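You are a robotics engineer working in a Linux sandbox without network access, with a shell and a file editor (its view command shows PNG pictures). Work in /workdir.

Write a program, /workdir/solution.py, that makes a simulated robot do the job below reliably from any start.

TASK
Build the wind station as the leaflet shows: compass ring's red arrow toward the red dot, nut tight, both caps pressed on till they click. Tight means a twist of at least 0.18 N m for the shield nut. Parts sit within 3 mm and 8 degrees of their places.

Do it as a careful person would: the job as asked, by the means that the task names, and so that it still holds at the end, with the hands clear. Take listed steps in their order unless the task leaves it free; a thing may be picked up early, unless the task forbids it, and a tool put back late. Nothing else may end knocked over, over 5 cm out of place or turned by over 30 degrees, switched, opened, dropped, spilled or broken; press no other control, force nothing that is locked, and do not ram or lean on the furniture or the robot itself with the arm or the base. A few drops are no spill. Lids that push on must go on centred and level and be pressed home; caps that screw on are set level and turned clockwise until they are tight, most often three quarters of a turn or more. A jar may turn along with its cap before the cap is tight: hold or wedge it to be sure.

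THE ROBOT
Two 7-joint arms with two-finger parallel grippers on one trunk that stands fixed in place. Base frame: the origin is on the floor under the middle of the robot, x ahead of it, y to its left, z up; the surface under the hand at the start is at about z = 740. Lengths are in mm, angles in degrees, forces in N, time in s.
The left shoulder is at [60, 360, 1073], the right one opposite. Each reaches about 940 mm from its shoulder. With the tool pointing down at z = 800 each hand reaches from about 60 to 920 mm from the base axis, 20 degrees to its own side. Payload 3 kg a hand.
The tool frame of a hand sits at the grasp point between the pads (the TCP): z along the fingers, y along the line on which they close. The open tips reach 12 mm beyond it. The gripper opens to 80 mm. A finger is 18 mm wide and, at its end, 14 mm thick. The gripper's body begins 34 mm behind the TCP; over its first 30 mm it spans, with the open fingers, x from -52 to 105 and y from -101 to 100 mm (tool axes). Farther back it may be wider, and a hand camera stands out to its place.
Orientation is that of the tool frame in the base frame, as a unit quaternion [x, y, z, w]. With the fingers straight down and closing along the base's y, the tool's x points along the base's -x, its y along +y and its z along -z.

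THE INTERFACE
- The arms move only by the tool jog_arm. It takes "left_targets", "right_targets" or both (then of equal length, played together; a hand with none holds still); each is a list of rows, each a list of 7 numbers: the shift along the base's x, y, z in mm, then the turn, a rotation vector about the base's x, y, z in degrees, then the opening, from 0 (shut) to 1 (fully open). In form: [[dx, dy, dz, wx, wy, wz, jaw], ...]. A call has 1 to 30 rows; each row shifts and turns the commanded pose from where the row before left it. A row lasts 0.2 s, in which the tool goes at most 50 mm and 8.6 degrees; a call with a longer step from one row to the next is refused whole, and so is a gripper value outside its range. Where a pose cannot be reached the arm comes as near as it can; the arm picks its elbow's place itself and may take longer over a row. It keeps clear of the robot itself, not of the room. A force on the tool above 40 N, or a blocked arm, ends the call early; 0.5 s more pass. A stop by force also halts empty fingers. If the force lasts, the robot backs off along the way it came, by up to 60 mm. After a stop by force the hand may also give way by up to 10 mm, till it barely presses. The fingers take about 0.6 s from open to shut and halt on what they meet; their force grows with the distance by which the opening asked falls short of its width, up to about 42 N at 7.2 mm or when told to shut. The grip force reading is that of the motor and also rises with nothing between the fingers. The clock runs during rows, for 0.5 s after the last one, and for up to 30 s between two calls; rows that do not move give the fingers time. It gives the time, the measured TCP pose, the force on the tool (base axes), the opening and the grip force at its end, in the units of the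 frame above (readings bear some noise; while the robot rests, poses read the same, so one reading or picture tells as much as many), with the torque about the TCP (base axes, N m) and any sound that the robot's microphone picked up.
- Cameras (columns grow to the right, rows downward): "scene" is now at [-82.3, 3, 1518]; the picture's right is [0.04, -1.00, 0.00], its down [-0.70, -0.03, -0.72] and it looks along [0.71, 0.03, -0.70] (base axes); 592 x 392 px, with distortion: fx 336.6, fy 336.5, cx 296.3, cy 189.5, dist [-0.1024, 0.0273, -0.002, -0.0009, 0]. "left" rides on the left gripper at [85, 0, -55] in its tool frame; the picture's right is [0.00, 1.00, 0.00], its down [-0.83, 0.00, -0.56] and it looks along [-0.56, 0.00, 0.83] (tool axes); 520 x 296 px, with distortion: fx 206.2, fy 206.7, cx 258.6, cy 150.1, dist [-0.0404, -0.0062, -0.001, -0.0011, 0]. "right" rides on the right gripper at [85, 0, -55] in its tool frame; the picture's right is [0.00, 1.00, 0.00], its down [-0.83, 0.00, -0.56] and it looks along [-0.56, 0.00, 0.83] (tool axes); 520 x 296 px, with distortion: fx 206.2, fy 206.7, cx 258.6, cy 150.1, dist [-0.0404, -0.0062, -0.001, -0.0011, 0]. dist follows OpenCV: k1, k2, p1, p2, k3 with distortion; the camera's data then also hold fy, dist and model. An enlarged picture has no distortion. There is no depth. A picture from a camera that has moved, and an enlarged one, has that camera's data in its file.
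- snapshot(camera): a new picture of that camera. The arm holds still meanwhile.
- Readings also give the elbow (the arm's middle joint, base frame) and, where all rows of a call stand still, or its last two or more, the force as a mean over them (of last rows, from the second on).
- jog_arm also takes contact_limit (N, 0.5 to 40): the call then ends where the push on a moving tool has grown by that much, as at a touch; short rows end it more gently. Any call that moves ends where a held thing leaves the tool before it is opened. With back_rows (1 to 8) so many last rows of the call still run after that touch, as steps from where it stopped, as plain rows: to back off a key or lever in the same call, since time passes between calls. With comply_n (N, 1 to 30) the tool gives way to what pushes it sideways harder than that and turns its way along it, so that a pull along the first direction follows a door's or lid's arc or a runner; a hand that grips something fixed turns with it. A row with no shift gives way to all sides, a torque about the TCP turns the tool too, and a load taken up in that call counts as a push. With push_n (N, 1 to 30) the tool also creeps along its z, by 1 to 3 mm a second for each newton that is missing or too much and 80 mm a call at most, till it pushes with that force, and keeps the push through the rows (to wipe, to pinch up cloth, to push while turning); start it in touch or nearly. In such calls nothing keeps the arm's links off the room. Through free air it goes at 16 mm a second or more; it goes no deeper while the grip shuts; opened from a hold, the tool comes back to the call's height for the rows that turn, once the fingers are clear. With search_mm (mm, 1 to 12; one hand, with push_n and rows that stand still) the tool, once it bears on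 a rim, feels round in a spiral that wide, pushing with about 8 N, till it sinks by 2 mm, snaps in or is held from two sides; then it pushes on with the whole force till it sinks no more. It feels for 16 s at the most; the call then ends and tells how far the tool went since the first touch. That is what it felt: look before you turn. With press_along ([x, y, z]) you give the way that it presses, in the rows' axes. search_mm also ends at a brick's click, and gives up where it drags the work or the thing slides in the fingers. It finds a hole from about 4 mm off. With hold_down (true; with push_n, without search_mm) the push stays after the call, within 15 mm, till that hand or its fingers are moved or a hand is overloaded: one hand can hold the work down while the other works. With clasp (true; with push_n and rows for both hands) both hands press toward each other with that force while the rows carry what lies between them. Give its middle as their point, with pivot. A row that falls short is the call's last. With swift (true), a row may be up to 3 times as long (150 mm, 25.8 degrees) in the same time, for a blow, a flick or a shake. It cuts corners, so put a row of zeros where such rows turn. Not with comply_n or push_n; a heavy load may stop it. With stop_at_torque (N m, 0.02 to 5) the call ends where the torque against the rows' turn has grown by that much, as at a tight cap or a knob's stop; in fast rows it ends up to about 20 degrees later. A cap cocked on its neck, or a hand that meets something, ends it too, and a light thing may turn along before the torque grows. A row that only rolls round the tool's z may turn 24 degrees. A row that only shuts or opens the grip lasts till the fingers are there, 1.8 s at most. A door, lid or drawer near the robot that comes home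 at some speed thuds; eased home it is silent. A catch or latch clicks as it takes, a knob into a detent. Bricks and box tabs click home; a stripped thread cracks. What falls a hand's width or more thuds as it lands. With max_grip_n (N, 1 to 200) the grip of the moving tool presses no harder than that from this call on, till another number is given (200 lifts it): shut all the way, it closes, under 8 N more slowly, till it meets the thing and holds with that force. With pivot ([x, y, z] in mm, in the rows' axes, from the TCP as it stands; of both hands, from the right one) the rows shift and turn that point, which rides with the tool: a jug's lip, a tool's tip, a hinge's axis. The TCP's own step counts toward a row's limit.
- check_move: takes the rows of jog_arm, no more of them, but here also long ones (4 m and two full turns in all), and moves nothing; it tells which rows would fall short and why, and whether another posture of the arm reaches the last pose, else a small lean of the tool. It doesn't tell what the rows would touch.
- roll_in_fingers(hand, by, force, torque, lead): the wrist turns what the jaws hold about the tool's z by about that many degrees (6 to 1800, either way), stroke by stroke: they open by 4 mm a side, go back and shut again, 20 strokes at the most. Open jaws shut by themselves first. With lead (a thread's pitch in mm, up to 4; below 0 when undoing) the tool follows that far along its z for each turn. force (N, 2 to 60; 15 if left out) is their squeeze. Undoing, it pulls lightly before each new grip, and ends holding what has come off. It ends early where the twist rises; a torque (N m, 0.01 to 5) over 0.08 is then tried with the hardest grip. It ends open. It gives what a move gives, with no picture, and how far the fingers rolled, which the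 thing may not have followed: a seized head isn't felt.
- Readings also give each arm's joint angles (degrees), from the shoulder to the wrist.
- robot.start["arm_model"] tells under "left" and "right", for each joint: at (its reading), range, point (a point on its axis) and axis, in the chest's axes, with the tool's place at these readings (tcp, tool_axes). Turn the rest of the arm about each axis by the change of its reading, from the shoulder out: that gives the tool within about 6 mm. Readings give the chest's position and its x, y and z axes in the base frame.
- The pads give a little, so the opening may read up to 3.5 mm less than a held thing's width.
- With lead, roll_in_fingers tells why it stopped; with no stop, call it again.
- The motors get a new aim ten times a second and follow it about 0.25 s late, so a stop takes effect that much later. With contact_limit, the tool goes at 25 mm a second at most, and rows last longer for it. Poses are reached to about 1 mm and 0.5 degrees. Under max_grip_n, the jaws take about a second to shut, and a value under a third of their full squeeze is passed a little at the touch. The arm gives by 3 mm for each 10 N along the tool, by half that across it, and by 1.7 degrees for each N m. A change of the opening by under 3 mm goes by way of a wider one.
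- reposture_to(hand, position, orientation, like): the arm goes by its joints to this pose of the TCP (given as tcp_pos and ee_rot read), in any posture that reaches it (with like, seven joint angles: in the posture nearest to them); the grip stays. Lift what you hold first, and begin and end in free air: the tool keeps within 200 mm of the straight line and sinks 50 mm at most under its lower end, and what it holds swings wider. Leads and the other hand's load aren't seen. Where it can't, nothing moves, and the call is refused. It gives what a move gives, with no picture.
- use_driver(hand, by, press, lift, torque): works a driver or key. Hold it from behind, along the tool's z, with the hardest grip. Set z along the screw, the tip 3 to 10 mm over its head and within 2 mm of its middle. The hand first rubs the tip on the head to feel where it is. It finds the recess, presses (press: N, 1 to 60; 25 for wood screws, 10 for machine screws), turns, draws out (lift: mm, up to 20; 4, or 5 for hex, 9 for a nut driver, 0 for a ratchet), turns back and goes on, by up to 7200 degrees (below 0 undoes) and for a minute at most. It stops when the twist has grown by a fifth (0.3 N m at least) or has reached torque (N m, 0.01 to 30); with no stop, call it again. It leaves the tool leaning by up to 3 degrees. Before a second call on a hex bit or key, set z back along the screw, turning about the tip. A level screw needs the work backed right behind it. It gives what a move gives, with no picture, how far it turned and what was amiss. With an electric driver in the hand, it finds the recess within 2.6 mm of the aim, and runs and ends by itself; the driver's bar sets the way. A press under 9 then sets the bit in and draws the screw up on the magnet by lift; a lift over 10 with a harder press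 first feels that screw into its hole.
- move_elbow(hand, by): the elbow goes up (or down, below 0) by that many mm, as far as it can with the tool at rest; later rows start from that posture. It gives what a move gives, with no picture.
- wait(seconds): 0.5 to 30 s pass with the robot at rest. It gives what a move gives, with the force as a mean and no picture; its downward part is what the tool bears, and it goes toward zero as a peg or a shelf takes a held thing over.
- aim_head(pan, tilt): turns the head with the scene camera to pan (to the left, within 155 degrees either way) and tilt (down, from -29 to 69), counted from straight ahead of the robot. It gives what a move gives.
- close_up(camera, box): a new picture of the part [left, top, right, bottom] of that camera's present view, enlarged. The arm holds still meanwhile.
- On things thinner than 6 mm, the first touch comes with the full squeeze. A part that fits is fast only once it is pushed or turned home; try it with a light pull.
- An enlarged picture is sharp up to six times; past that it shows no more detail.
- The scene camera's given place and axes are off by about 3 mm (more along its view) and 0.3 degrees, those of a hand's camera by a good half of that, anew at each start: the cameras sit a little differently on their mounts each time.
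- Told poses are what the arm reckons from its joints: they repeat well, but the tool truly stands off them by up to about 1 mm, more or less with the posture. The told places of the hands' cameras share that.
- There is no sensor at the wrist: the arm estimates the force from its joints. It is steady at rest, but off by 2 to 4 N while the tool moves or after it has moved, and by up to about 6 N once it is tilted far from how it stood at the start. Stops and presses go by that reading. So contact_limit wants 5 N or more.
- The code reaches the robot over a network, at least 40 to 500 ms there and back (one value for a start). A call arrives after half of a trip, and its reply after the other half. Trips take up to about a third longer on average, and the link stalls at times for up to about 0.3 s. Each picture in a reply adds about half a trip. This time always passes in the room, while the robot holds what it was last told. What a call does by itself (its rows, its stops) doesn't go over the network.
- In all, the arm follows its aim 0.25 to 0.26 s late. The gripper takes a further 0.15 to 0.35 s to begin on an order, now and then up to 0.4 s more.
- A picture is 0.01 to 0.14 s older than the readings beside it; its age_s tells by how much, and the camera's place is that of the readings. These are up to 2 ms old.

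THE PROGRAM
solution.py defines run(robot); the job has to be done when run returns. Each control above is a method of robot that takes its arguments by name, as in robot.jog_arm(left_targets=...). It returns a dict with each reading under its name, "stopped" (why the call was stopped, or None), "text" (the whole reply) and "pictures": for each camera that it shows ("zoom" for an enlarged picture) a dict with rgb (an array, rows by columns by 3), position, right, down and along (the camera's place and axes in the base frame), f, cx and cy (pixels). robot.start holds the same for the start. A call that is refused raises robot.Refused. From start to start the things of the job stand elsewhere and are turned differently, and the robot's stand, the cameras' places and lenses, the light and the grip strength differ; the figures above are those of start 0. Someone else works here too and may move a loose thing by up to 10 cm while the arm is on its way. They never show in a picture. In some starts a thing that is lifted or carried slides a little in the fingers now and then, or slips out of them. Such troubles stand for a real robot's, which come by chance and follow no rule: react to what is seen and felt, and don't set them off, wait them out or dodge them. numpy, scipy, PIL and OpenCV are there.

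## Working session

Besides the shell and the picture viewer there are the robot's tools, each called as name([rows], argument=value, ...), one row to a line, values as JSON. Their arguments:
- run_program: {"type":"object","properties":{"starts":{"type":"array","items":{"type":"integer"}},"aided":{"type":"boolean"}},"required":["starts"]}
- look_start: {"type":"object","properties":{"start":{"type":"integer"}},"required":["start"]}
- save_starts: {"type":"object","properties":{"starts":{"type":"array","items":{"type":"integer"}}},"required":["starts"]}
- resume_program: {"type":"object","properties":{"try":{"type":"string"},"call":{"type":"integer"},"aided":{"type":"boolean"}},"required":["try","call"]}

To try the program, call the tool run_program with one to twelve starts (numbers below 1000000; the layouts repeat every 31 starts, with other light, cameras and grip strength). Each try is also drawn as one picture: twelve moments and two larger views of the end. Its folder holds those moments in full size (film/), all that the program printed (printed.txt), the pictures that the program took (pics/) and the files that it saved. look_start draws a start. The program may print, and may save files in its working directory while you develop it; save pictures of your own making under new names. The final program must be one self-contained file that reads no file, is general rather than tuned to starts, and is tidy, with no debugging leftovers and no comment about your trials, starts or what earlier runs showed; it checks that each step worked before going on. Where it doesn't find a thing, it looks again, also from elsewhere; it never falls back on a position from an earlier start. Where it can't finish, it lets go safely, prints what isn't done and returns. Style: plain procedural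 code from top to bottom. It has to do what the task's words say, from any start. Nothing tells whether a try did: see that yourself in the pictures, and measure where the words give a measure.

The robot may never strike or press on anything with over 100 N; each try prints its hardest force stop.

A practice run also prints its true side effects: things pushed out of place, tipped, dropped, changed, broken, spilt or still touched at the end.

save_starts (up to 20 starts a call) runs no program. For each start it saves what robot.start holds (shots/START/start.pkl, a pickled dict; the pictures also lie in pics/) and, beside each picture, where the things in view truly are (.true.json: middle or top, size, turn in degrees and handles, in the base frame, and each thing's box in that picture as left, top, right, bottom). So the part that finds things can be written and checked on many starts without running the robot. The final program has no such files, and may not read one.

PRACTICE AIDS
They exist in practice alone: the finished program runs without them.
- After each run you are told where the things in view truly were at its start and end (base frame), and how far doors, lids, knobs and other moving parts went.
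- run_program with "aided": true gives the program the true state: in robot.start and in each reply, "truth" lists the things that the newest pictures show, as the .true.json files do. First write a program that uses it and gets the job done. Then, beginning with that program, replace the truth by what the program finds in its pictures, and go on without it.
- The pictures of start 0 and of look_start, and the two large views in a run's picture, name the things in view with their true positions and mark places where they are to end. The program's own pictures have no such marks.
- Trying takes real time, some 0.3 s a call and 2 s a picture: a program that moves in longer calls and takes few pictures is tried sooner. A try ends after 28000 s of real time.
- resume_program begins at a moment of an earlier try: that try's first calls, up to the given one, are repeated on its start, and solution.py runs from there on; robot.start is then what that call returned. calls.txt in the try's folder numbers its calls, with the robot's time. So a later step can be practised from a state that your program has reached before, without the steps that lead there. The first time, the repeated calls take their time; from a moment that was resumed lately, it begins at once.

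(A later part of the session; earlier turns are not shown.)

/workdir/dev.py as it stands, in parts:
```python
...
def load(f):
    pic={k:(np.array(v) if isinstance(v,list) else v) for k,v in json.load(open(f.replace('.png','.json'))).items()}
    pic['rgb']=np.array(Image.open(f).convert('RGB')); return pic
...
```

run_program(starts=[12,13,14,15,16,17,18,19,20,21,22,23])

```text
start 12: the program ran to its end; ended at 1151 s after 548 calls; force stops 0; side effects: none; picture: runs/035_start12/film.png
truly, at the start (base frame, mm): spindle bearing middle [649.0, 73.0, 753.0], turned -101.0 degrees; spindle bearing middle [639.0, 24.0, 753.0], turned -101.0 degrees; rotor hub middle [734.0, 225.0, 752.0], turned -73.0 degrees; wind scoop middle [823.0, 234.0, 775.0], turned 123.0 degrees; wind scoop middle [886.0, 274.0, 775.0], turned 123.0 degrees; wind scoop middle [949.0, 315.0, 775.0], turned 123.0 degrees; compass ring middle [635.0, -178.0, 745.0], turned -53.0 degrees; vane hub middle [614.0, -305.0, 752.0], turned -94.0 degrees; vane tail middle [820.0, -393.0, 785.0], turned -97.0 degrees; vane pointer middle [762.0, -374.0, 768.0], turned -97.0 degrees; shield plate middle [729.0, 72.0, 751.0], turned -89.0 degrees; shield plate middle [727.0, -41.0, 751.0], turned -93.0 degrees; shield plate middle [725.0, -153.0, 751.0], turned -93.0 degrees; shield roof middle [682.0, -281.0, 751.0], turned -98.0 degrees; spindle cap middle [629.0, -25.0, 758.0], turned -101.0 degrees; spindle cap middle [619.0, -74.0, 758.0], turned -101.0 degrees
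truly, at the end (base frame, mm): spindle bearing middle [830.0, 103.0, 809.0], turned -104.0 degrees; spindle bearing middle [830.0, -167.0, 809.0], turned -125.0 degrees; rotor hub middle [826.0, 106.0, 825.0], turned 149.0 degrees; wind scoop middle [883.0, 125.0, 836.0], turned 29.0 degrees; wind scoop middle [823.0, 47.0, 836.0], turned -91.0 degrees; wind scoop middle [785.0, 138.0, 836.0], turned 149.0 degrees; compass ring middle [830.0, -166.0, 783.0], turned 90.0 degrees; vane hub middle [830.0, -167.0, 825.0], turned -91.0 degrees; vane tail middle [829.0, -225.0, 846.0], turned -91.0 degrees; vane pointer middle [831.0, -120.0, 829.0], turned 89.0 degrees; shield plate middle [830.0, -31.0, 812.0], turned -104.0 degrees; shield plate middle [830.0, -32.0, 794.0], turned -93.0 degrees; shield plate middle [830.0, -31.0, 776.0], turned -93.0 degrees; shield roof middle [830.0, -32.0, 830.0], turned -83.0 degrees; spindle cap middle [830.0, 103.0, 846.0], turned -86.0 degrees; spindle cap middle [830.0, -167.0, 846.0], turned -117.0 degrees
Trouble with the second plate: the shield plate is not where it was
The wind station is built.

start 13: the program ran to its end; ended at 1128 s after 497 calls; force stops 0; side effects: none; picture: runs/035_start13/film.png
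truly, at the start (base frame, mm): spindle bearing middle [624.0, 34.0, 753.0], turned -90.0 degrees; spindle bearing middle [623.0, -16.0, 753.0], turned -90.0 degrees; rotor hub middle [752.0, 190.0, 752.0], turned -92.0 degrees; wind scoop middle [810.0, 308.0, 775.0], turned 119.0 degrees; wind scoop middle [876.0, 345.0, 775.0], turned 119.0 degrees; wind scoop middle [941.0, 381.0, 775.0], turned 119.0 degrees; compass ring middle [646.0, -201.0, 745.0], turned -61.0 degrees; vane hub middle [644.0, -314.0, 752.0], turned -92.0 degrees; vane tail middle [892.0, -279.0, 785.0], turned -87.0 degrees; vane pointer middle [831.0, -270.0, 768.0], turned -88.0 degrees; shield plate middle [724.0, 92.0, 751.0], turned -72.0 degrees; shield plate middle [706.0, -11.0, 751.0], turned -109.0 degrees; shield plate middle [694.0, -102.0, 751.0], turned -89.0 degrees; shield roof middle [753.0, -278.0, 751.0], turned -93.0 degrees; spindle cap middle [623.0, -66.0, 758.0], turned -90.0 degrees; spindle cap middle [623.0, -116.0, 758.0], turned -90.0 degrees
truly, at the end (base frame, mm): spindle bearing middle [829.0, 102.0, 809.0], turned -73.0 degrees; spindle bearing middle [830.0, -168.0, 809.0], turned -30.0 degrees; rotor hub middle [834.0, 104.0, 825.0], turned 29.0 degrees; wind scoop middle [882.0, 124.0, 836.0], turned 29.0 degrees; wind scoop middle [784.0, 136.0, 836.0], turned 149.0 degrees; wind scoop middle [822.0, 45.0, 836.0], turned -91.0 degrees; compass ring middle [829.0, -168.0, 783.0], turned 90.0 degrees; vane hub middle [830.0, -168.0, 825.0], turned -91.0 degrees; vane tail middle [829.0, -227.0, 846.0], turned -91.0 degrees; vane pointer middle [831.0, -122.0, 829.0], turned 89.0 degrees; shield plate middle [829.0, -33.0, 812.0], turned -88.0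 degrees; shield plate middle [830.0, -33.0, 794.0], turned -125.0 degrees; shield plate middle [829.0, -33.0, 776.0], turned -92.0 degrees; shield roof middle [829.0, -33.0, 830.0], turned -79.0 degrees; spindle cap middle [830.0, 102.0, 846.0], turned -75.0 degrees; spindle cap middle [829.0, -168.0, 846.0], turned -75.0 degrees
Trouble with the first plate: the shield plate is not where it was
The wind station is built.

start 14: the program ran to its end; ended at 951 s after 482 calls; force stops 0; side effects: none; picture: runs/035_start14/film.png
truly, at the start (base frame, mm): spindle bearing middle [614.0, 74.0, 753.0], turned -89.0 degrees; spindle bearing middle [614.0, 24.0, 753.0], turned -89.0 degrees; rotor hub middle [616.0, 175.0, 752.0], turned -91.0 degrees; wind scoop middle [698.0, 286.0, 775.0], turned 103.0 degrees; wind scoop middle [772.0, 303.0, 775.0], turned 103.0 degrees; wind scoop middle [845.0, 319.0, 775.0], turned 103.0 degrees; compass ring middle [632.0, -157.0, 745.0], turned -42.0 degrees; vane hub middle [612.0, -261.0, 752.0], turned -96.0 degrees; vane tail middle [906.0, -309.0, 785.0], turned -87.0 degrees; vane pointer middle [845.0, -300.0, 768.0], turned -87.0 degrees; shield plate middle [708.0, 57.0, 751.0], turned -95.0 degrees; shield plate middle [735.0, -29.0, 751.0], turned -87.0 degrees; shield plate middle [720.0, -115.0, 751.0], turned -81.0 degrees; shield roof middle [721.0, -274.0, 751.0], turned -107.0 degrees; spindle cap middle [615.0, -26.0, 758.0], turned -89.0 degrees; spindle cap middle [615.0, -76.0, 758.0], turned -89.0 degrees
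truly, at the end (base frame, mm): spindle bearing middle [826.0, 98.0, 809.0], turned -63.0 degrees; spindle bearing middle [826.0, -172.0, 809.0], turned -128.0 degrees; rotor hub middle [822.0, 100.0, 825.0], turned 149.0 degrees; wind scoop middle [879.0, 120.0, 836.0], turned 29.0 degrees; wind scoop middle [781.0, 132.0, 836.0], turned 149.0 degrees; wind scoop middle [819.0, 41.0, 836.0], turned -91.0 degrees; compass ring middle [825.0, -172.0, 783.0], turned 90.0 degrees; vane hub middle [826.0, -172.0, 825.0], turned -92.0 degrees; vane tail middle [825.0, -231.0, 846.0], turned -92.0 degrees; vane pointer middle [827.0, -126.0, 829.0], turned 88.0 degrees; shield plate middle [826.0, -37.0, 812.0], turned -111.0 degrees; shield plate middle [826.0, -37.0, 794.0], turned -88.0 degrees; shield plate middle [826.0, -37.0, 776.0], turned -82.0 degrees; shield roof middle [826.0, -37.0, 830.0], turned -92.0 degrees; spindle cap middle [826.0, 98.0, 846.0], turned -75.0 degrees; spindle cap middle [826.0, -172.0, 846.0], turned -75.0 degrees
The wind station is built.

start 15: the program ran to its end; ended at 1303 s after 565 calls; force stops 0; side effects: none; picture: runs/035_start15/film.png
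truly, at the start (base frame, mm): spindle bearing middle [636.0, 49.0, 753.0], turned -96.0 degrees; spindle bearing middle [631.0, 0.0, 753.0], turned -96.0 degrees; rotor hub middle [663.0, 152.0, 752.0], turned -99.0 degrees; wind scoop middle [756.0, 257.0, 775.0], turned 108.0 degrees; wind scoop middle [827.0, 280.0, 775.0], turned 108.0 degrees; wind scoop middle [899.0, 304.0, 775.0], turned 108.0 degrees; compass ring middle [649.0, -182.0, 745.0], turned -59.0 degrees; vane hub middle [594.0, -289.0, 752.0], turned -89.0 degrees; vane tail middle [859.0, -404.0, 785.0], turned -113.0 degrees; vane pointer middle [809.0, -370.0, 768.0], turned -113.0 degrees; shield plate middle [734.0, 52.0, 751.0], turned -86.0 degrees; shield plate middle [709.0, -37.0, 751.0], turned -90.0 degrees; shield plate middle [734.0, -164.0, 751.0], turned -92.0 degrees; shield roof middle [696.0, -290.0, 751.0], turned -76.0 degrees; spindle cap middle [626.0, -50.0, 758.0], turned -96.0 degrees; spindle cap middle [621.0, -100.0, 758.0], turned -96.0 degrees
truly, at the end (base frame, mm): spindle bearing middle [827.0, 99.0, 809.0], turned -80.0 degrees; spindle bearing middle [827.0, -171.0, 809.0], turned -36.0 degrees; rotor hub middle [832.0, 102.0, 825.0], turned 28.0 degrees; wind scoop middle [880.0, 120.0, 836.0], turned 28.0 degrees; wind scoop middle [783.0, 135.0, 836.0], turned 148.0 degrees; wind scoop middle [819.0, 43.0, 836.0], turned -92.0 degrees; compass ring middle [827.0, -171.0, 783.0], turned 90.0 degrees; vane hub middle [827.0, -171.0, 825.0], turned -92.0 degrees; vane tail middle [826.0, -229.0, 846.0], turned -92.0 degrees; vane pointer middle [829.0, -124.0, 829.0], turned 88.0 degrees; shield plate middle [827.0, -35.0, 812.0], turned -102.0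 degrees; shield plate middle [827.0, -35.0, 794.0], turned -91.0 degrees; shield plate middle [827.0, -35.0, 776.0], turned -93.0 degrees; shield roof middle [827.0, -35.0, 830.0], turned -61.0 degrees; spindle cap middle [828.0, 100.0, 846.0], turned -77.0 degrees; spindle cap middle [827.0, -170.0, 846.0], turned -51.0 degrees
Trouble with the pointer: a move of the right hand was stopped in row 7 (right hand): the held thing left the tool; the commanded pose is now the measured one
The wind station is built.

start 16: the program ran to its end; ended at 929 s after 460 calls; force stops 0; side effects: none; picture: runs/035_start16/film.png
truly, at the start (base frame, mm): spindle bearing middle [598.0, 41.0, 753.0], turned -85.0 degrees; spindle bearing middle [602.0, -9.0, 753.0], turned -85.0 degrees; rotor hub middle [622.0, 146.0, 752.0], turned -78.0 degrees; wind scoop middle [722.0, 288.0, 775.0], turned 104.0 degrees; wind scoop middle [794.0, 306.0, 775.0], turned 104.0 degrees; wind scoop middle [867.0, 325.0, 775.0], turned 104.0 degrees; compass ring middle [628.0, -201.0, 745.0], turned -52.0 degrees; vane hub middle [630.0, -301.0, 752.0], turned -94.0 degrees; vane tail middle [849.0, -359.0, 785.0], turned -124.0 degrees; vane pointer middle [806.0, -315.0, 768.0], turned -124.0 degrees; shield plate middle [725.0, 101.0, 751.0], turned -67.0 degrees; shield plate middle [688.0, -35.0, 751.0], turned -84.0 degrees; shield plate middle [726.0, -127.0, 751.0], turned -83.0 degrees; shield roof middle [703.0, -309.0, 751.0], turned -97.0 degrees; spindle cap middle [606.0, -59.0, 758.0], turned -85.0 degrees; spindle cap middle [611.0, -109.0, 758.0], turned -85.0 degrees
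truly, at the end (base frame, mm): spindle bearing middle [829.0, 101.0, 809.0], turned -69.0 degrees; spindle bearing middle [828.0, -169.0, 809.0], turned -122.0 degrees; rotor hub middle [826.0, 103.0, 825.0], turned 149.0 degrees; wind scoop middle [882.0, 123.0, 836.0], turned 29.0 degrees; wind scoop middle [784.0, 135.0, 836.0], turned 149.0 degrees; wind scoop middle [823.0, 44.0, 836.0], turned -91.0 degrees; compass ring middle [828.0, -169.0, 783.0], turned 90.0 degrees; vane hub middle [829.0, -169.0, 825.0], turned -93.0 degrees; vane tail middle [827.0, -228.0, 846.0], turned -93.0 degrees; vane pointer middle [831.0, -123.0, 829.0], turned 87.0 degrees; shield plate middle [829.0, -34.0, 812.0], turned -83.0 degrees; shield plate middle [829.0, -34.0, 794.0], turned -84.0 degrees; shield plate middle [829.0, -34.0, 776.0], turned -84.0 degrees; shield roof middle [829.0, -34.0, 830.0], turned -83.0 degrees; spindle cap middle [830.0, 101.0, 846.0], turned -70.0 degrees; spindle cap middle [828.0, -169.0, 846.0], turned -41.0 degrees
The wind station is built.

start 17: the program ran to its end; ended at 1129 s after 520 calls; force stops 0; side effects: none; picture: runs/035_start17/film.png
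truly, at the start (base frame, mm): spindle bearing middle [631.0, 50.0, 753.0], turned -84.0 degrees; spindle bearing middle [637.0, 0.0, 753.0], turned -84.0 degrees; rotor hub middle [721.0, 201.0, 752.0], turned -79.0 degrees; wind scoop middle [750.0, 327.0, 775.0], turned 109.0 degrees; wind scoop middle [821.0, 352.0, 775.0], turned 109.0 degrees; wind scoop middle [892.0, 377.0, 775.0], turned 109.0 degrees; compass ring middle [637.0, -188.0, 745.0], turned -26.0 degrees; vane hub middle [636.0, -292.0, 752.0], turned -109.0 degrees; vane tail middle [913.0, -316.0, 785.0], turned -100.0 degrees; vane pointer middle [856.0, -293.0, 768.0], turned -101.0 degrees; shield plate middle [735.0, 73.0, 751.0], turned -84.0 degrees; shield plate middle [726.0, -26.0, 751.0], turned -82.0 degrees; shield plate middle [723.0, -170.0, 751.0], turned -85.0 degrees; shield roof middle [762.0, -271.0, 751.0], turned -82.0 degrees; spindle cap middle [643.0, -50.0, 758.0], turned -84.0 degrees; spindle cap middle [648.0, -99.0, 758.0], turned -84.0 degrees
truly, at the end (base frame, mm): spindle bearing middle [828.0, 101.0, 809.0], turned -30.0 degrees; spindle bearing middle [828.0, -169.0, 809.0], turned -31.0 degrees; rotor hub middle [824.0, 103.0, 825.0], turned 151.0 degrees; wind scoop middle [880.0, 125.0, 836.0], turned 31.0 degrees; wind scoop middle [782.0, 134.0, 836.0], turned 151.0 degrees; wind scoop middle [823.0, 44.0, 836.0], turned -89.0 degrees; compass ring middle [828.0, -168.0, 783.0], turned 90.0 degrees; vane hub middle [828.0, -168.0, 825.0], turned -91.0 degrees; vane tail middle [827.0, -227.0, 846.0], turned -91.0 degrees; vane pointer middle [829.0, -122.0, 829.0], turned 89.0 degrees; shield plate middle [828.0, -33.0, 812.0], turned -99.0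 degrees; shield plate middle [828.0, -33.0, 794.0], turned -82.0 degrees; shield plate middle [828.0, -33.0, 776.0], turned -85.0 degrees; shield roof middle [828.0, -33.0, 830.0], turned -67.0 degrees; spindle cap middle [828.0, 101.0, 846.0], turned -68.0 degrees; spindle cap middle [828.0, -169.0, 846.0], turned -54.0 degrees
Trouble with the rotor's bearing: a move of the left hand was stopped in row 1 (left hand): the held thing left the tool; the commanded pose is now the measured one
Trouble with the rotor hub: a move of the left hand was stopped in row 1 (left hand): the held thing left the tool; the commanded pose is now the measured one
The wind station is built.

start 18: the program ran to its end; ended at 1214 s after 549 calls; force stops 0; side effects: none; picture: runs/035_start18/film.png
truly, at the start (base frame, mm): spindle bearing middle [642.0, 56.0, 753.0], turned -86.0 degrees; spindle bearing middle [645.0, 6.0, 753.0], turned -86.0 degrees; rotor hub middle [673.0, 207.0, 752.0], turned -83.0 degrees; wind scoop middle [793.0, 230.0, 775.0], turned 119.0 degrees; wind scoop middle [858.0, 266.0, 775.0], turned 119.0 degrees; wind scoop middle [924.0, 303.0, 775.0], turned 119.0 degrees; compass ring middle [638.0, -180.0, 745.0], turned -55.0 degrees; vane hub middle [661.0, -290.0, 752.0], turned -92.0 degrees; vane tail middle [888.0, -324.0, 785.0], turned -61.0 degrees; vane pointer middle [830.0, -343.0, 768.0], turned -61.0 degrees; shield plate middle [726.0, 56.0, 751.0], turned -89.0 degrees; shield plate middle [723.0, -28.0, 751.0], turned -89.0 degrees; shield plate middle [728.0, -142.0, 751.0], turned -88.0 degrees; shield roof middle [735.0, -275.0, 751.0], turned -90.0 degrees; spindle cap middle [649.0, -44.0, 758.0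], turned -86.0 degrees; spindle cap middle [652.0, -94.0, 758.0], turned -86.0 degrees
truly, at the end (base frame, mm): spindle bearing middle [827.0, 97.0, 809.0], turned -68.0 degrees; spindle bearing middle [825.0, -173.0, 809.0], turned -34.0 degrees; rotor hub middle [827.0, 92.0, 825.0], turned -92.0 degrees; wind scoop middle [880.0, 118.0, 836.0], turned 28.0 degrees; wind scoop middle [782.0, 131.0, 836.0], turned 148.0 degrees; wind scoop middle [819.0, 40.0, 836.0], turned -92.0 degrees; compass ring middle [826.0, -173.0, 783.0], turned 90.0 degrees; vane hub middle [826.0, -173.0, 825.0], turned -92.0 degrees; vane tail middle [825.0, -232.0, 846.0], turned -92.0 degrees; vane pointer middle [827.0, -127.0, 829.0], turned 88.0 degrees; shield plate middle [826.0, -38.0, 812.0], turned -105.0 degrees; shield plate middle [826.0, -38.0, 794.0], turned -59.0 degrees; shield plate middle [826.0, -38.0, 776.0], turned -90.0 degrees; shield roof middle [826.0, -38.0, 830.0], turned -75.0 degrees; spindle cap middle [827.0, 97.0, 846.0], turned -72.0 degrees; spindle cap middle [825.0, -173.0, 846.0], turned -72.0 degrees
Trouble with the rotor hub: a move of the left hand was stopped in row 8 (left hand): the held thing left the tool; the commanded pose is now the measured one
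The wind station is built.

start 19: the program ran to its end; ended at 1021 s after 476 calls; force stops 0; side effects: none; picture: runs/035_start19/film.png
truly, at the start (base frame, mm): spindle bearing middle [625.0, 70.0, 753.0], turned -91.0 degrees; spindle bearing middle [624.0, 20.0, 753.0], turned -91.0 degrees; rotor hub middle [654.0, 152.0, 752.0], turned -78.0 degrees; wind scoop middle [657.0, 336.0, 775.0], turned 64.0 degrees; wind scoop middle [724.0, 302.0, 775.0], turned 64.0 degrees; wind scoop middle [791.0, 269.0, 775.0], turned 64.0 degrees; compass ring middle [633.0, -169.0, 745.0], turned -34.0 degrees; vane hub middle [584.0, -260.0, 752.0], turned -93.0 degrees; vane tail middle [890.0, -395.0, 785.0], turned -88.0 degrees; vane pointer middle [829.0, -386.0, 768.0], turned -88.0 degrees; shield plate middle [712.0, 49.0, 751.0], turned -93.0 degrees; shield plate middle [709.0, -37.0, 751.0], turned -86.0 degrees; shield plate middle [728.0, -134.0, 751.0], turned -90.0 degrees; shield roof middle [748.0, -300.0, 751.0], turned -94.0 degrees; spindle cap middle [624.0, -30.0, 758.0], turned -91.0 degrees; spindle cap middle [623.0, -80.0, 758.0], turned -91.0 degrees
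truly, at the end (base frame, mm): spindle bearing middle [827.0, 99.0, 809.0], turned -87.0 degrees; spindle bearing middle [826.0, -171.0, 809.0], turned -133.0 degrees; rotor hub middle [824.0, 101.0, 825.0], turned 148.0 degrees; wind scoop middle [881.0, 119.0, 836.0], turned 28.0 degrees; wind scoop middle [783.0, 134.0, 836.0], turned 148.0 degrees; wind scoop middle [819.0, 42.0, 836.0], turned -92.0 degrees; compass ring middle [826.0, -171.0, 783.0], turned 89.0 degrees; vane hub middle [827.0, -171.0, 825.0], turned -91.0 degrees; vane tail middle [825.0, -230.0, 846.0], turned -91.0 degrees; vane pointer middle [828.0, -125.0, 829.0], turned 89.0 degrees; shield plate middle [827.0, -36.0, 812.0], turned -109.0 degrees; shield plate middle [827.0, -36.0, 794.0], turned -87.0 degrees; shield plate middle [827.0, -36.0, 776.0], turned -90.0 degrees; shield roof middle [827.0, -36.0, 830.0], turned -80.0 degrees; spindle cap middle [828.0, 99.0, 846.0], turned -80.0 degrees; spindle cap middle [826.0, -171.0, 846.0], turned -76.0 degrees
Trouble with the compass ring: the compass ring is not where it was
Trouble with the vane hub: a move of the right hand was stopped in row 16 (right hand): the held thing left the tool; the commanded pose is now the measured one
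The wind station is built.

start 20: the program ran to its end; ended at 1004 s after 512 calls; force stops 0; side effects: none; picture: runs/035_start20/film.png
truly, at the start (base frame, mm): spindle bearing middle [651.0, 67.0, 753.0], turned -98.0 degrees; spindle bearing middle [644.0, 17.0, 753.0], turned -98.0 degrees; rotor hub middle [631.0, 152.0, 752.0], turned -101.0 degrees; wind scoop middle [649.0, 268.0, 775.0], turned 118.0 degrees; wind scoop middle [716.0, 303.0, 775.0], turned 118.0 degrees; wind scoop middle [782.0, 338.0, 775.0], turned 118.0 degrees; compass ring middle [620.0, -180.0, 745.0], turned -56.0 degrees; vane hub middle [626.0, -311.0, 752.0], turned -81.0 degrees; vane tail middle [886.0, -304.0, 785.0], turned -87.0 degrees; vane pointer middle [826.0, -295.0, 768.0], turned -88.0 degrees; shield plate middle [726.0, 73.0, 751.0], turned -86.0 degrees; shield plate middle [725.0, -30.0, 751.0], turned -90.0 degrees; shield plate middle [725.0, -125.0, 751.0], turned -90.0 degrees; shield roof middle [700.0, -294.0, 751.0], turned -74.0 degrees; spindle cap middle [637.0, -32.0, 758.0], turned -98.0 degrees; spindle cap middle [629.0, -82.0, 758.0], turned -98.0 degrees
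truly, at the end (base frame, mm): spindle bearing middle [830.0, 101.0, 809.0], turned -95.0 degrees; spindle bearing middle [828.0, -169.0, 809.0], turned -118.0 degrees; rotor hub middle [834.0, 104.0, 825.0], turned 28.0 degrees; wind scoop middle [883.0, 122.0, 836.0], turned 28.0 degrees; wind scoop middle [785.0, 137.0, 836.0], turned 148.0 degrees; wind scoop middle [821.0, 45.0, 836.0], turned -92.0 degrees; compass ring middle [828.0, -168.0, 783.0], turned 90.0 degrees; vane hub middle [829.0, -168.0, 825.0], turned -92.0 degrees; vane tail middle [828.0, -227.0, 846.0], turned -92.0 degrees; vane pointer middle [830.0, -122.0, 829.0], turned 88.0 degrees; shield plate middle [829.0, -33.0, 812.0], turned -101.0 degrees; shield plate middle [829.0, -33.0, 794.0], turned -93.0 degrees; shield plate middle [829.0, -34.0, 776.0], turned -91.0 degrees; shield roof middle [829.0, -33.0, 830.0], turned -60.0 degrees; spindle cap middle [830.0, 102.0, 846.0], turned -84.0 degrees; spindle cap middle [828.0, -168.0, 846.0], turned -68.0 degrees
Trouble with the second plate: the shield plate is not where it was
The wind station is built.

start 21: the program ran to its end; ended at 1040 s after 458 calls; force stops 0; side effects: none; picture: runs/035_start21/film.png
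truly, at the start (base frame, mm): spindle bearing middle [609.0, 58.0, 753.0], turned -81.0 degrees; spindle bearing middle [617.0, 8.0, 753.0], turned -81.0 degrees; rotor hub middle [651.0, 160.0, 752.0], turned -65.0 degrees; wind scoop middle [780.0, 290.0, 775.0], turned 94.0 degrees; wind scoop middle [855.0, 294.0, 775.0], turned 93.0 degrees; wind scoop middle [930.0, 299.0, 775.0], turned 93.0 degrees; compass ring middle [629.0, -198.0, 745.0], turned -62.0 degrees; vane hub middle [628.0, -298.0, 752.0], turned -70.0 degrees; vane tail middle [862.0, -404.0, 785.0], turned -61.0 degrees; vane pointer middle [804.0, -423.0, 768.0], turned -61.0 degrees; shield plate middle [719.0, 66.0, 751.0], turned -86.0 degrees; shield plate middle [718.0, -39.0, 751.0], turned -69.0 degrees; shield plate middle [726.0, -146.0, 751.0], turned -106.0 degrees; shield roof middle [798.0, -260.0, 751.0], turned -90.0 degrees; spindle cap middle [624.0, -41.0, 758.0], turned -81.0 degrees; spindle cap middle [632.0, -90.0, 758.0], turned -81.0 degrees
truly, at the end (base frame, mm): spindle bearing middle [829.0, 102.0, 809.0], turned -61.0 degrees; spindle bearing middle [829.0, -168.0, 809.0], turned -25.0 degrees; rotor hub middle [825.0, 104.0, 825.0], turned 150.0 degrees; wind scoop middle [881.0, 124.0, 836.0], turned 30.0 degrees; wind scoop middle [783.0, 135.0, 836.0], turned 150.0 degrees; wind scoop middle [822.0, 45.0, 836.0], turned -90.0 degrees; compass ring middle [829.0, -168.0, 783.0], turned 90.0 degrees; vane hub middle [829.0, -169.0, 825.0], turned -92.0 degrees; vane tail middle [828.0, -227.0, 846.0], turned -92.0 degrees; vane pointer middle [831.0, -122.0, 829.0], turned 88.0 degrees; shield plate middle [828.0, -33.0, 812.0], turned -102.0 degrees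; shield plate middle [829.0, -34.0, 794.0], turned -69.0 degrees; shield plate middle [828.0, -33.0, 776.0], turned -104.0 degrees; shield roof middle [828.0, -33.0, 830.0], turned -76.0 degrees; spindle cap middle [829.0, 102.0, 846.0], turned -66.0 degrees; spindle cap middle [829.0, -168.0, 846.0], turned -81.0 degrees
The wind station is built.

start 22: the program ran to its end; ended at 1002 s after 497 calls; force stops 0; side effects: none; picture: runs/035_start22/film.png
truly, at the start (base frame, mm): spindle bearing middle [615.0, 58.0, 753.0], turned -85.0 degrees; spindle bearing middle [619.0, 8.0, 753.0], turned -85.0 degrees; rotor hub middle [689.0, 170.0, 752.0], turned -91.0 degrees; wind scoop middle [637.0, 271.0, 775.0], turned 92.0 degrees; wind scoop middle [712.0, 273.0, 775.0], turned 92.0 degrees; wind scoop middle [787.0, 275.0, 775.0], turned 92.0 degrees; compass ring middle [638.0, -188.0, 745.0], turned -68.0 degrees; vane hub middle [645.0, -344.0, 752.0], turned -109.0 degrees; vane tail middle [954.0, -375.0, 785.0], turned -80.0 degrees; vane pointer middle [893.0, -374.0, 768.0], turned -80.0 degrees; shield plate middle [704.0, 71.0, 751.0], turned -87.0 degrees; shield plate middle [732.0, -43.0, 751.0], turned -90.0 degrees; shield plate middle [730.0, -162.0, 751.0], turned -89.0 degrees; shield roof middle [801.0, -318.0, 751.0], turned -72.0 degrees; spindle cap middle [623.0, -42.0, 758.0], turned -85.0 degrees; spindle cap middle [628.0, -91.0, 758.0], turned -85.0 degrees
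truly, at the end (base frame, mm): spindle bearing middle [830.0, 103.0, 809.0], turned -67.0 degrees; spindle bearing middle [830.0, -167.0, 809.0], turned -121.0 degrees; rotor hub middle [834.0, 106.0, 825.0], turned 28.0 degrees; wind scoop middle [883.0, 125.0, 836.0], turned 28.0 degrees; wind scoop middle [786.0, 139.0, 836.0], turned 148.0 degrees; wind scoop middle [822.0, 47.0, 836.0], turned -92.0 degrees; compass ring middle [830.0, -166.0, 783.0], turned 90.0 degrees; vane hub middle [830.0, -167.0, 825.0], turned -90.0 degrees; vane tail middle [831.0, -225.0, 846.0], turned -90.0 degrees; vane pointer middle [830.0, -120.0, 829.0], turned 90.0 degrees; shield plate middle [830.0, -32.0, 812.0], turned -97.0 degrees; shield plate middle [830.0, -32.0, 794.0], turned -89.0 degrees; shield plate middle [830.0, -31.0, 776.0], turned -89.0 degrees; shield roof middle [830.0, -32.0, 830.0], turned -57.0 degrees; spindle cap middle [830.0, 103.0, 846.0], turned -70.0 degrees; spindle cap middle [830.0, -167.0, 846.0], turned -69.0 degrees
The wind station is built.

start 23: the program ran to its end; ended at 1073 s after 507 calls; force stops 0; side effects: none; picture: runs/035_start23/film.png
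truly, at the start (base frame, mm): spindle bearing middle [643.0, 82.0, 753.0], turned -95.0 degrees; spindle bearing middle [638.0, 32.0, 753.0], turned -95.0 degrees; rotor hub middle [660.0, 155.0, 752.0], turned -90.0 degrees; wind scoop middle [645.0, 296.0, 775.0], turned 76.0 degrees; wind scoop middle [718.0, 278.0, 775.0], turned 76.0 degrees; wind scoop middle [791.0, 259.0, 775.0], turned 76.0 degrees; compass ring middle [648.0, -157.0, 745.0], turned -38.0 degrees; vane hub middle [632.0, -286.0, 752.0], turned -75.0 degrees; vane tail middle [935.0, -397.0, 785.0], turned -89.0 degrees; vane pointer middle [875.0, -386.0, 768.0], turned -89.0 degrees; shield plate middle [726.0, 74.0, 751.0], turned -87.0 degrees; shield plate middle [724.0, -22.0, 751.0], turned -90.0 degrees; shield plate middle [737.0, -130.0, 751.0], turned -89.0 degrees; shield roof middle [756.0, -290.0, 751.0], turned -62.0 degrees; spindle cap middle [634.0, -18.0, 758.0], turned -95.0 degrees; spindle cap middle [629.0, -68.0, 758.0], turned -95.0 degrees
truly, at the end (base frame, mm): spindle bearing middle [829.0, 102.0, 809.0], turned -93.0 degrees; spindle bearing middle [828.0, -169.0, 809.0], turned -134.0 degrees; rotor hub middle [825.0, 104.0, 825.0], turned 149.0 degrees; wind scoop middle [881.0, 123.0, 836.0], turned 29.0 degrees; wind scoop middle [784.0, 136.0, 836.0], turned 149.0 degrees; wind scoop middle [821.0, 45.0, 836.0], turned -91.0 degrees; compass ring middle [828.0, -168.0, 783.0], turned 90.0 degrees; vane hub middle [828.0, -169.0, 825.0], turned -91.0 degrees; vane tail middle [828.0, -227.0, 846.0], turned -91.0 degrees; vane pointer middle [830.0, -122.0, 829.0], turned 89.0 degrees; shield plate middle [828.0, -33.0, 812.0], turned -103.0 degrees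; shield plate middle [828.0, -33.0, 794.0], turned -91.0 degrees; shield plate middle [829.0, -34.0, 776.0], turned -90.0 degrees; shield roof middle [828.0, -33.0, 830.0], turned -48.0 degrees; spindle cap middle [829.0, 102.0, 846.0], turned -81.0 degrees; spindle cap middle [828.0, -168.0, 846.0], turned -51.0 degrees
The wind station is built.
```

View /workdir/runs/035_start15/film.png

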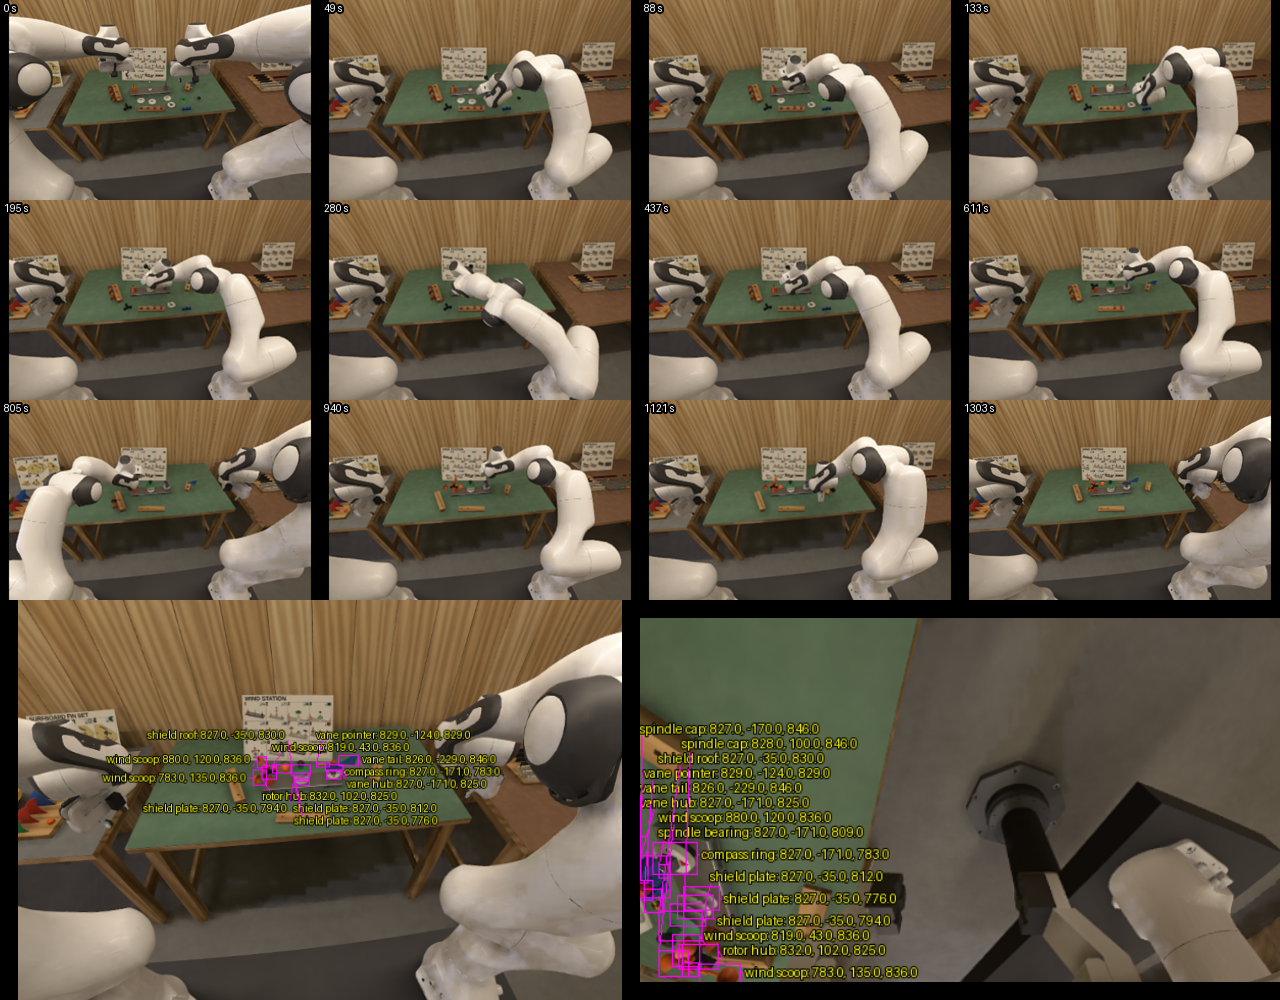

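```bash
cd /workdir; ls runs/035_start15 runs/035_start15/film; ls runs/035_start15/pics | wc -l; sed -n '200,206p' runs/035_start15/calls.txt | cut -c1-260; grep -c -i -E "snap|heard" runs/035_start*/calls.txt | tr '\n' ' '; for s in $(seq 12 23); do echo -n "$s: "; grep -o -E "push_n[^,]*" runs/035_start$s/calls.txt | sort | uniq -c | tr '\n' ' '; echo; done
```

```text
runs/035_start15:
calls.txt
film
film.png
pics
printed.txt
solution.py

runs/035_start15/film:
00_0s.png
01_49s.png
02_88s.png
03_133s.png
04_195s.png
05_280s.png
06_437s.png
07_611s.png
08_805s.png
09_940s.png
10_1121s.png
11_1303s.png
288
200 442.4 s jog_arm
201 443.5 s jog_arm
202 443.7 s close_up
203 446.0 s jog_arm
204 449.1 s jog_arm
205 449.3 s close_up
206 451.2 s jog_arm
runs/035_start12/calls.txt:0 runs/035_start13/calls.txt:0 runs/035_start14/calls.txt:0 runs/035_start15/calls.txt:0 runs/035_start16/calls.txt:0 runs/035_start17/calls.txt:0 runs/035_start18/calls.txt:0 runs/035_start19/calls.txt:0 runs/035_start20/calls.txt:0 runs/035_start21/calls.txt:0 runs/035_start22/calls.txt:0 runs/035_start23/calls.txt:0 12: 
13: 
14: 
15: 
16: 
17: 
18: 
19: 
20: 
21: 
22: 
23: 
```

```bash
cd /workdir && ls runs/035_start15/pics | head -8; cat runs/035_start15/pics/$(ls runs/035_start15/pics | grep json | sed -n 30p); cat > nuts.py <<'EOF'
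import sys,glob,json,numpy as np
from PIL import Image,ImageDraw
ims=[]
for run in sys.argv[1:]:
    js=sorted(glob.glob(run+'/pics/*.json')); hit=[]
    for j in js:
        d=json.load(open(j)); p=np.array(d['position']); a=np.array(d['along'])
        if abs(p[0]-792)<22 and abs(p[1]+20)<22 and abs(p[2]-998)<6: hit.append(j)
    j=hit[1]; im=Image.open(j.replace('.json','.png')).convert('RGB').crop((110,0,410,296)); ImageDraw.Draw(im).text((3,3),run[5:]+' '+j.split('/')[-1][:3],fill='yellow'); ims.append(im)
W=Image.new('RGB',(1200,296*((len(ims)+3)//4)))
for i,im in enumerate(ims): W.paste(im,(300*(i%4),296*(i//4)))
W.save('/tmp/m.png')
EOF
python3 nuts.py runs/035_start*
```

```text
000_left.json
000_left.png
000_right.json
000_right.png
000_scene.json
000_scene.png
003_zoom.json
003_zoom.png
{"position": [738.6, -431.8, 899.2], "right": [-0.2627, -0.9649, -0.0024], "down": [-0.9619, 0.2618, 0.0786], "along": [-0.0752, 0.023, -0.997], "f": 810.2, "cx": 253.6, "cy": -45.2, "age_s": 0.033}
```

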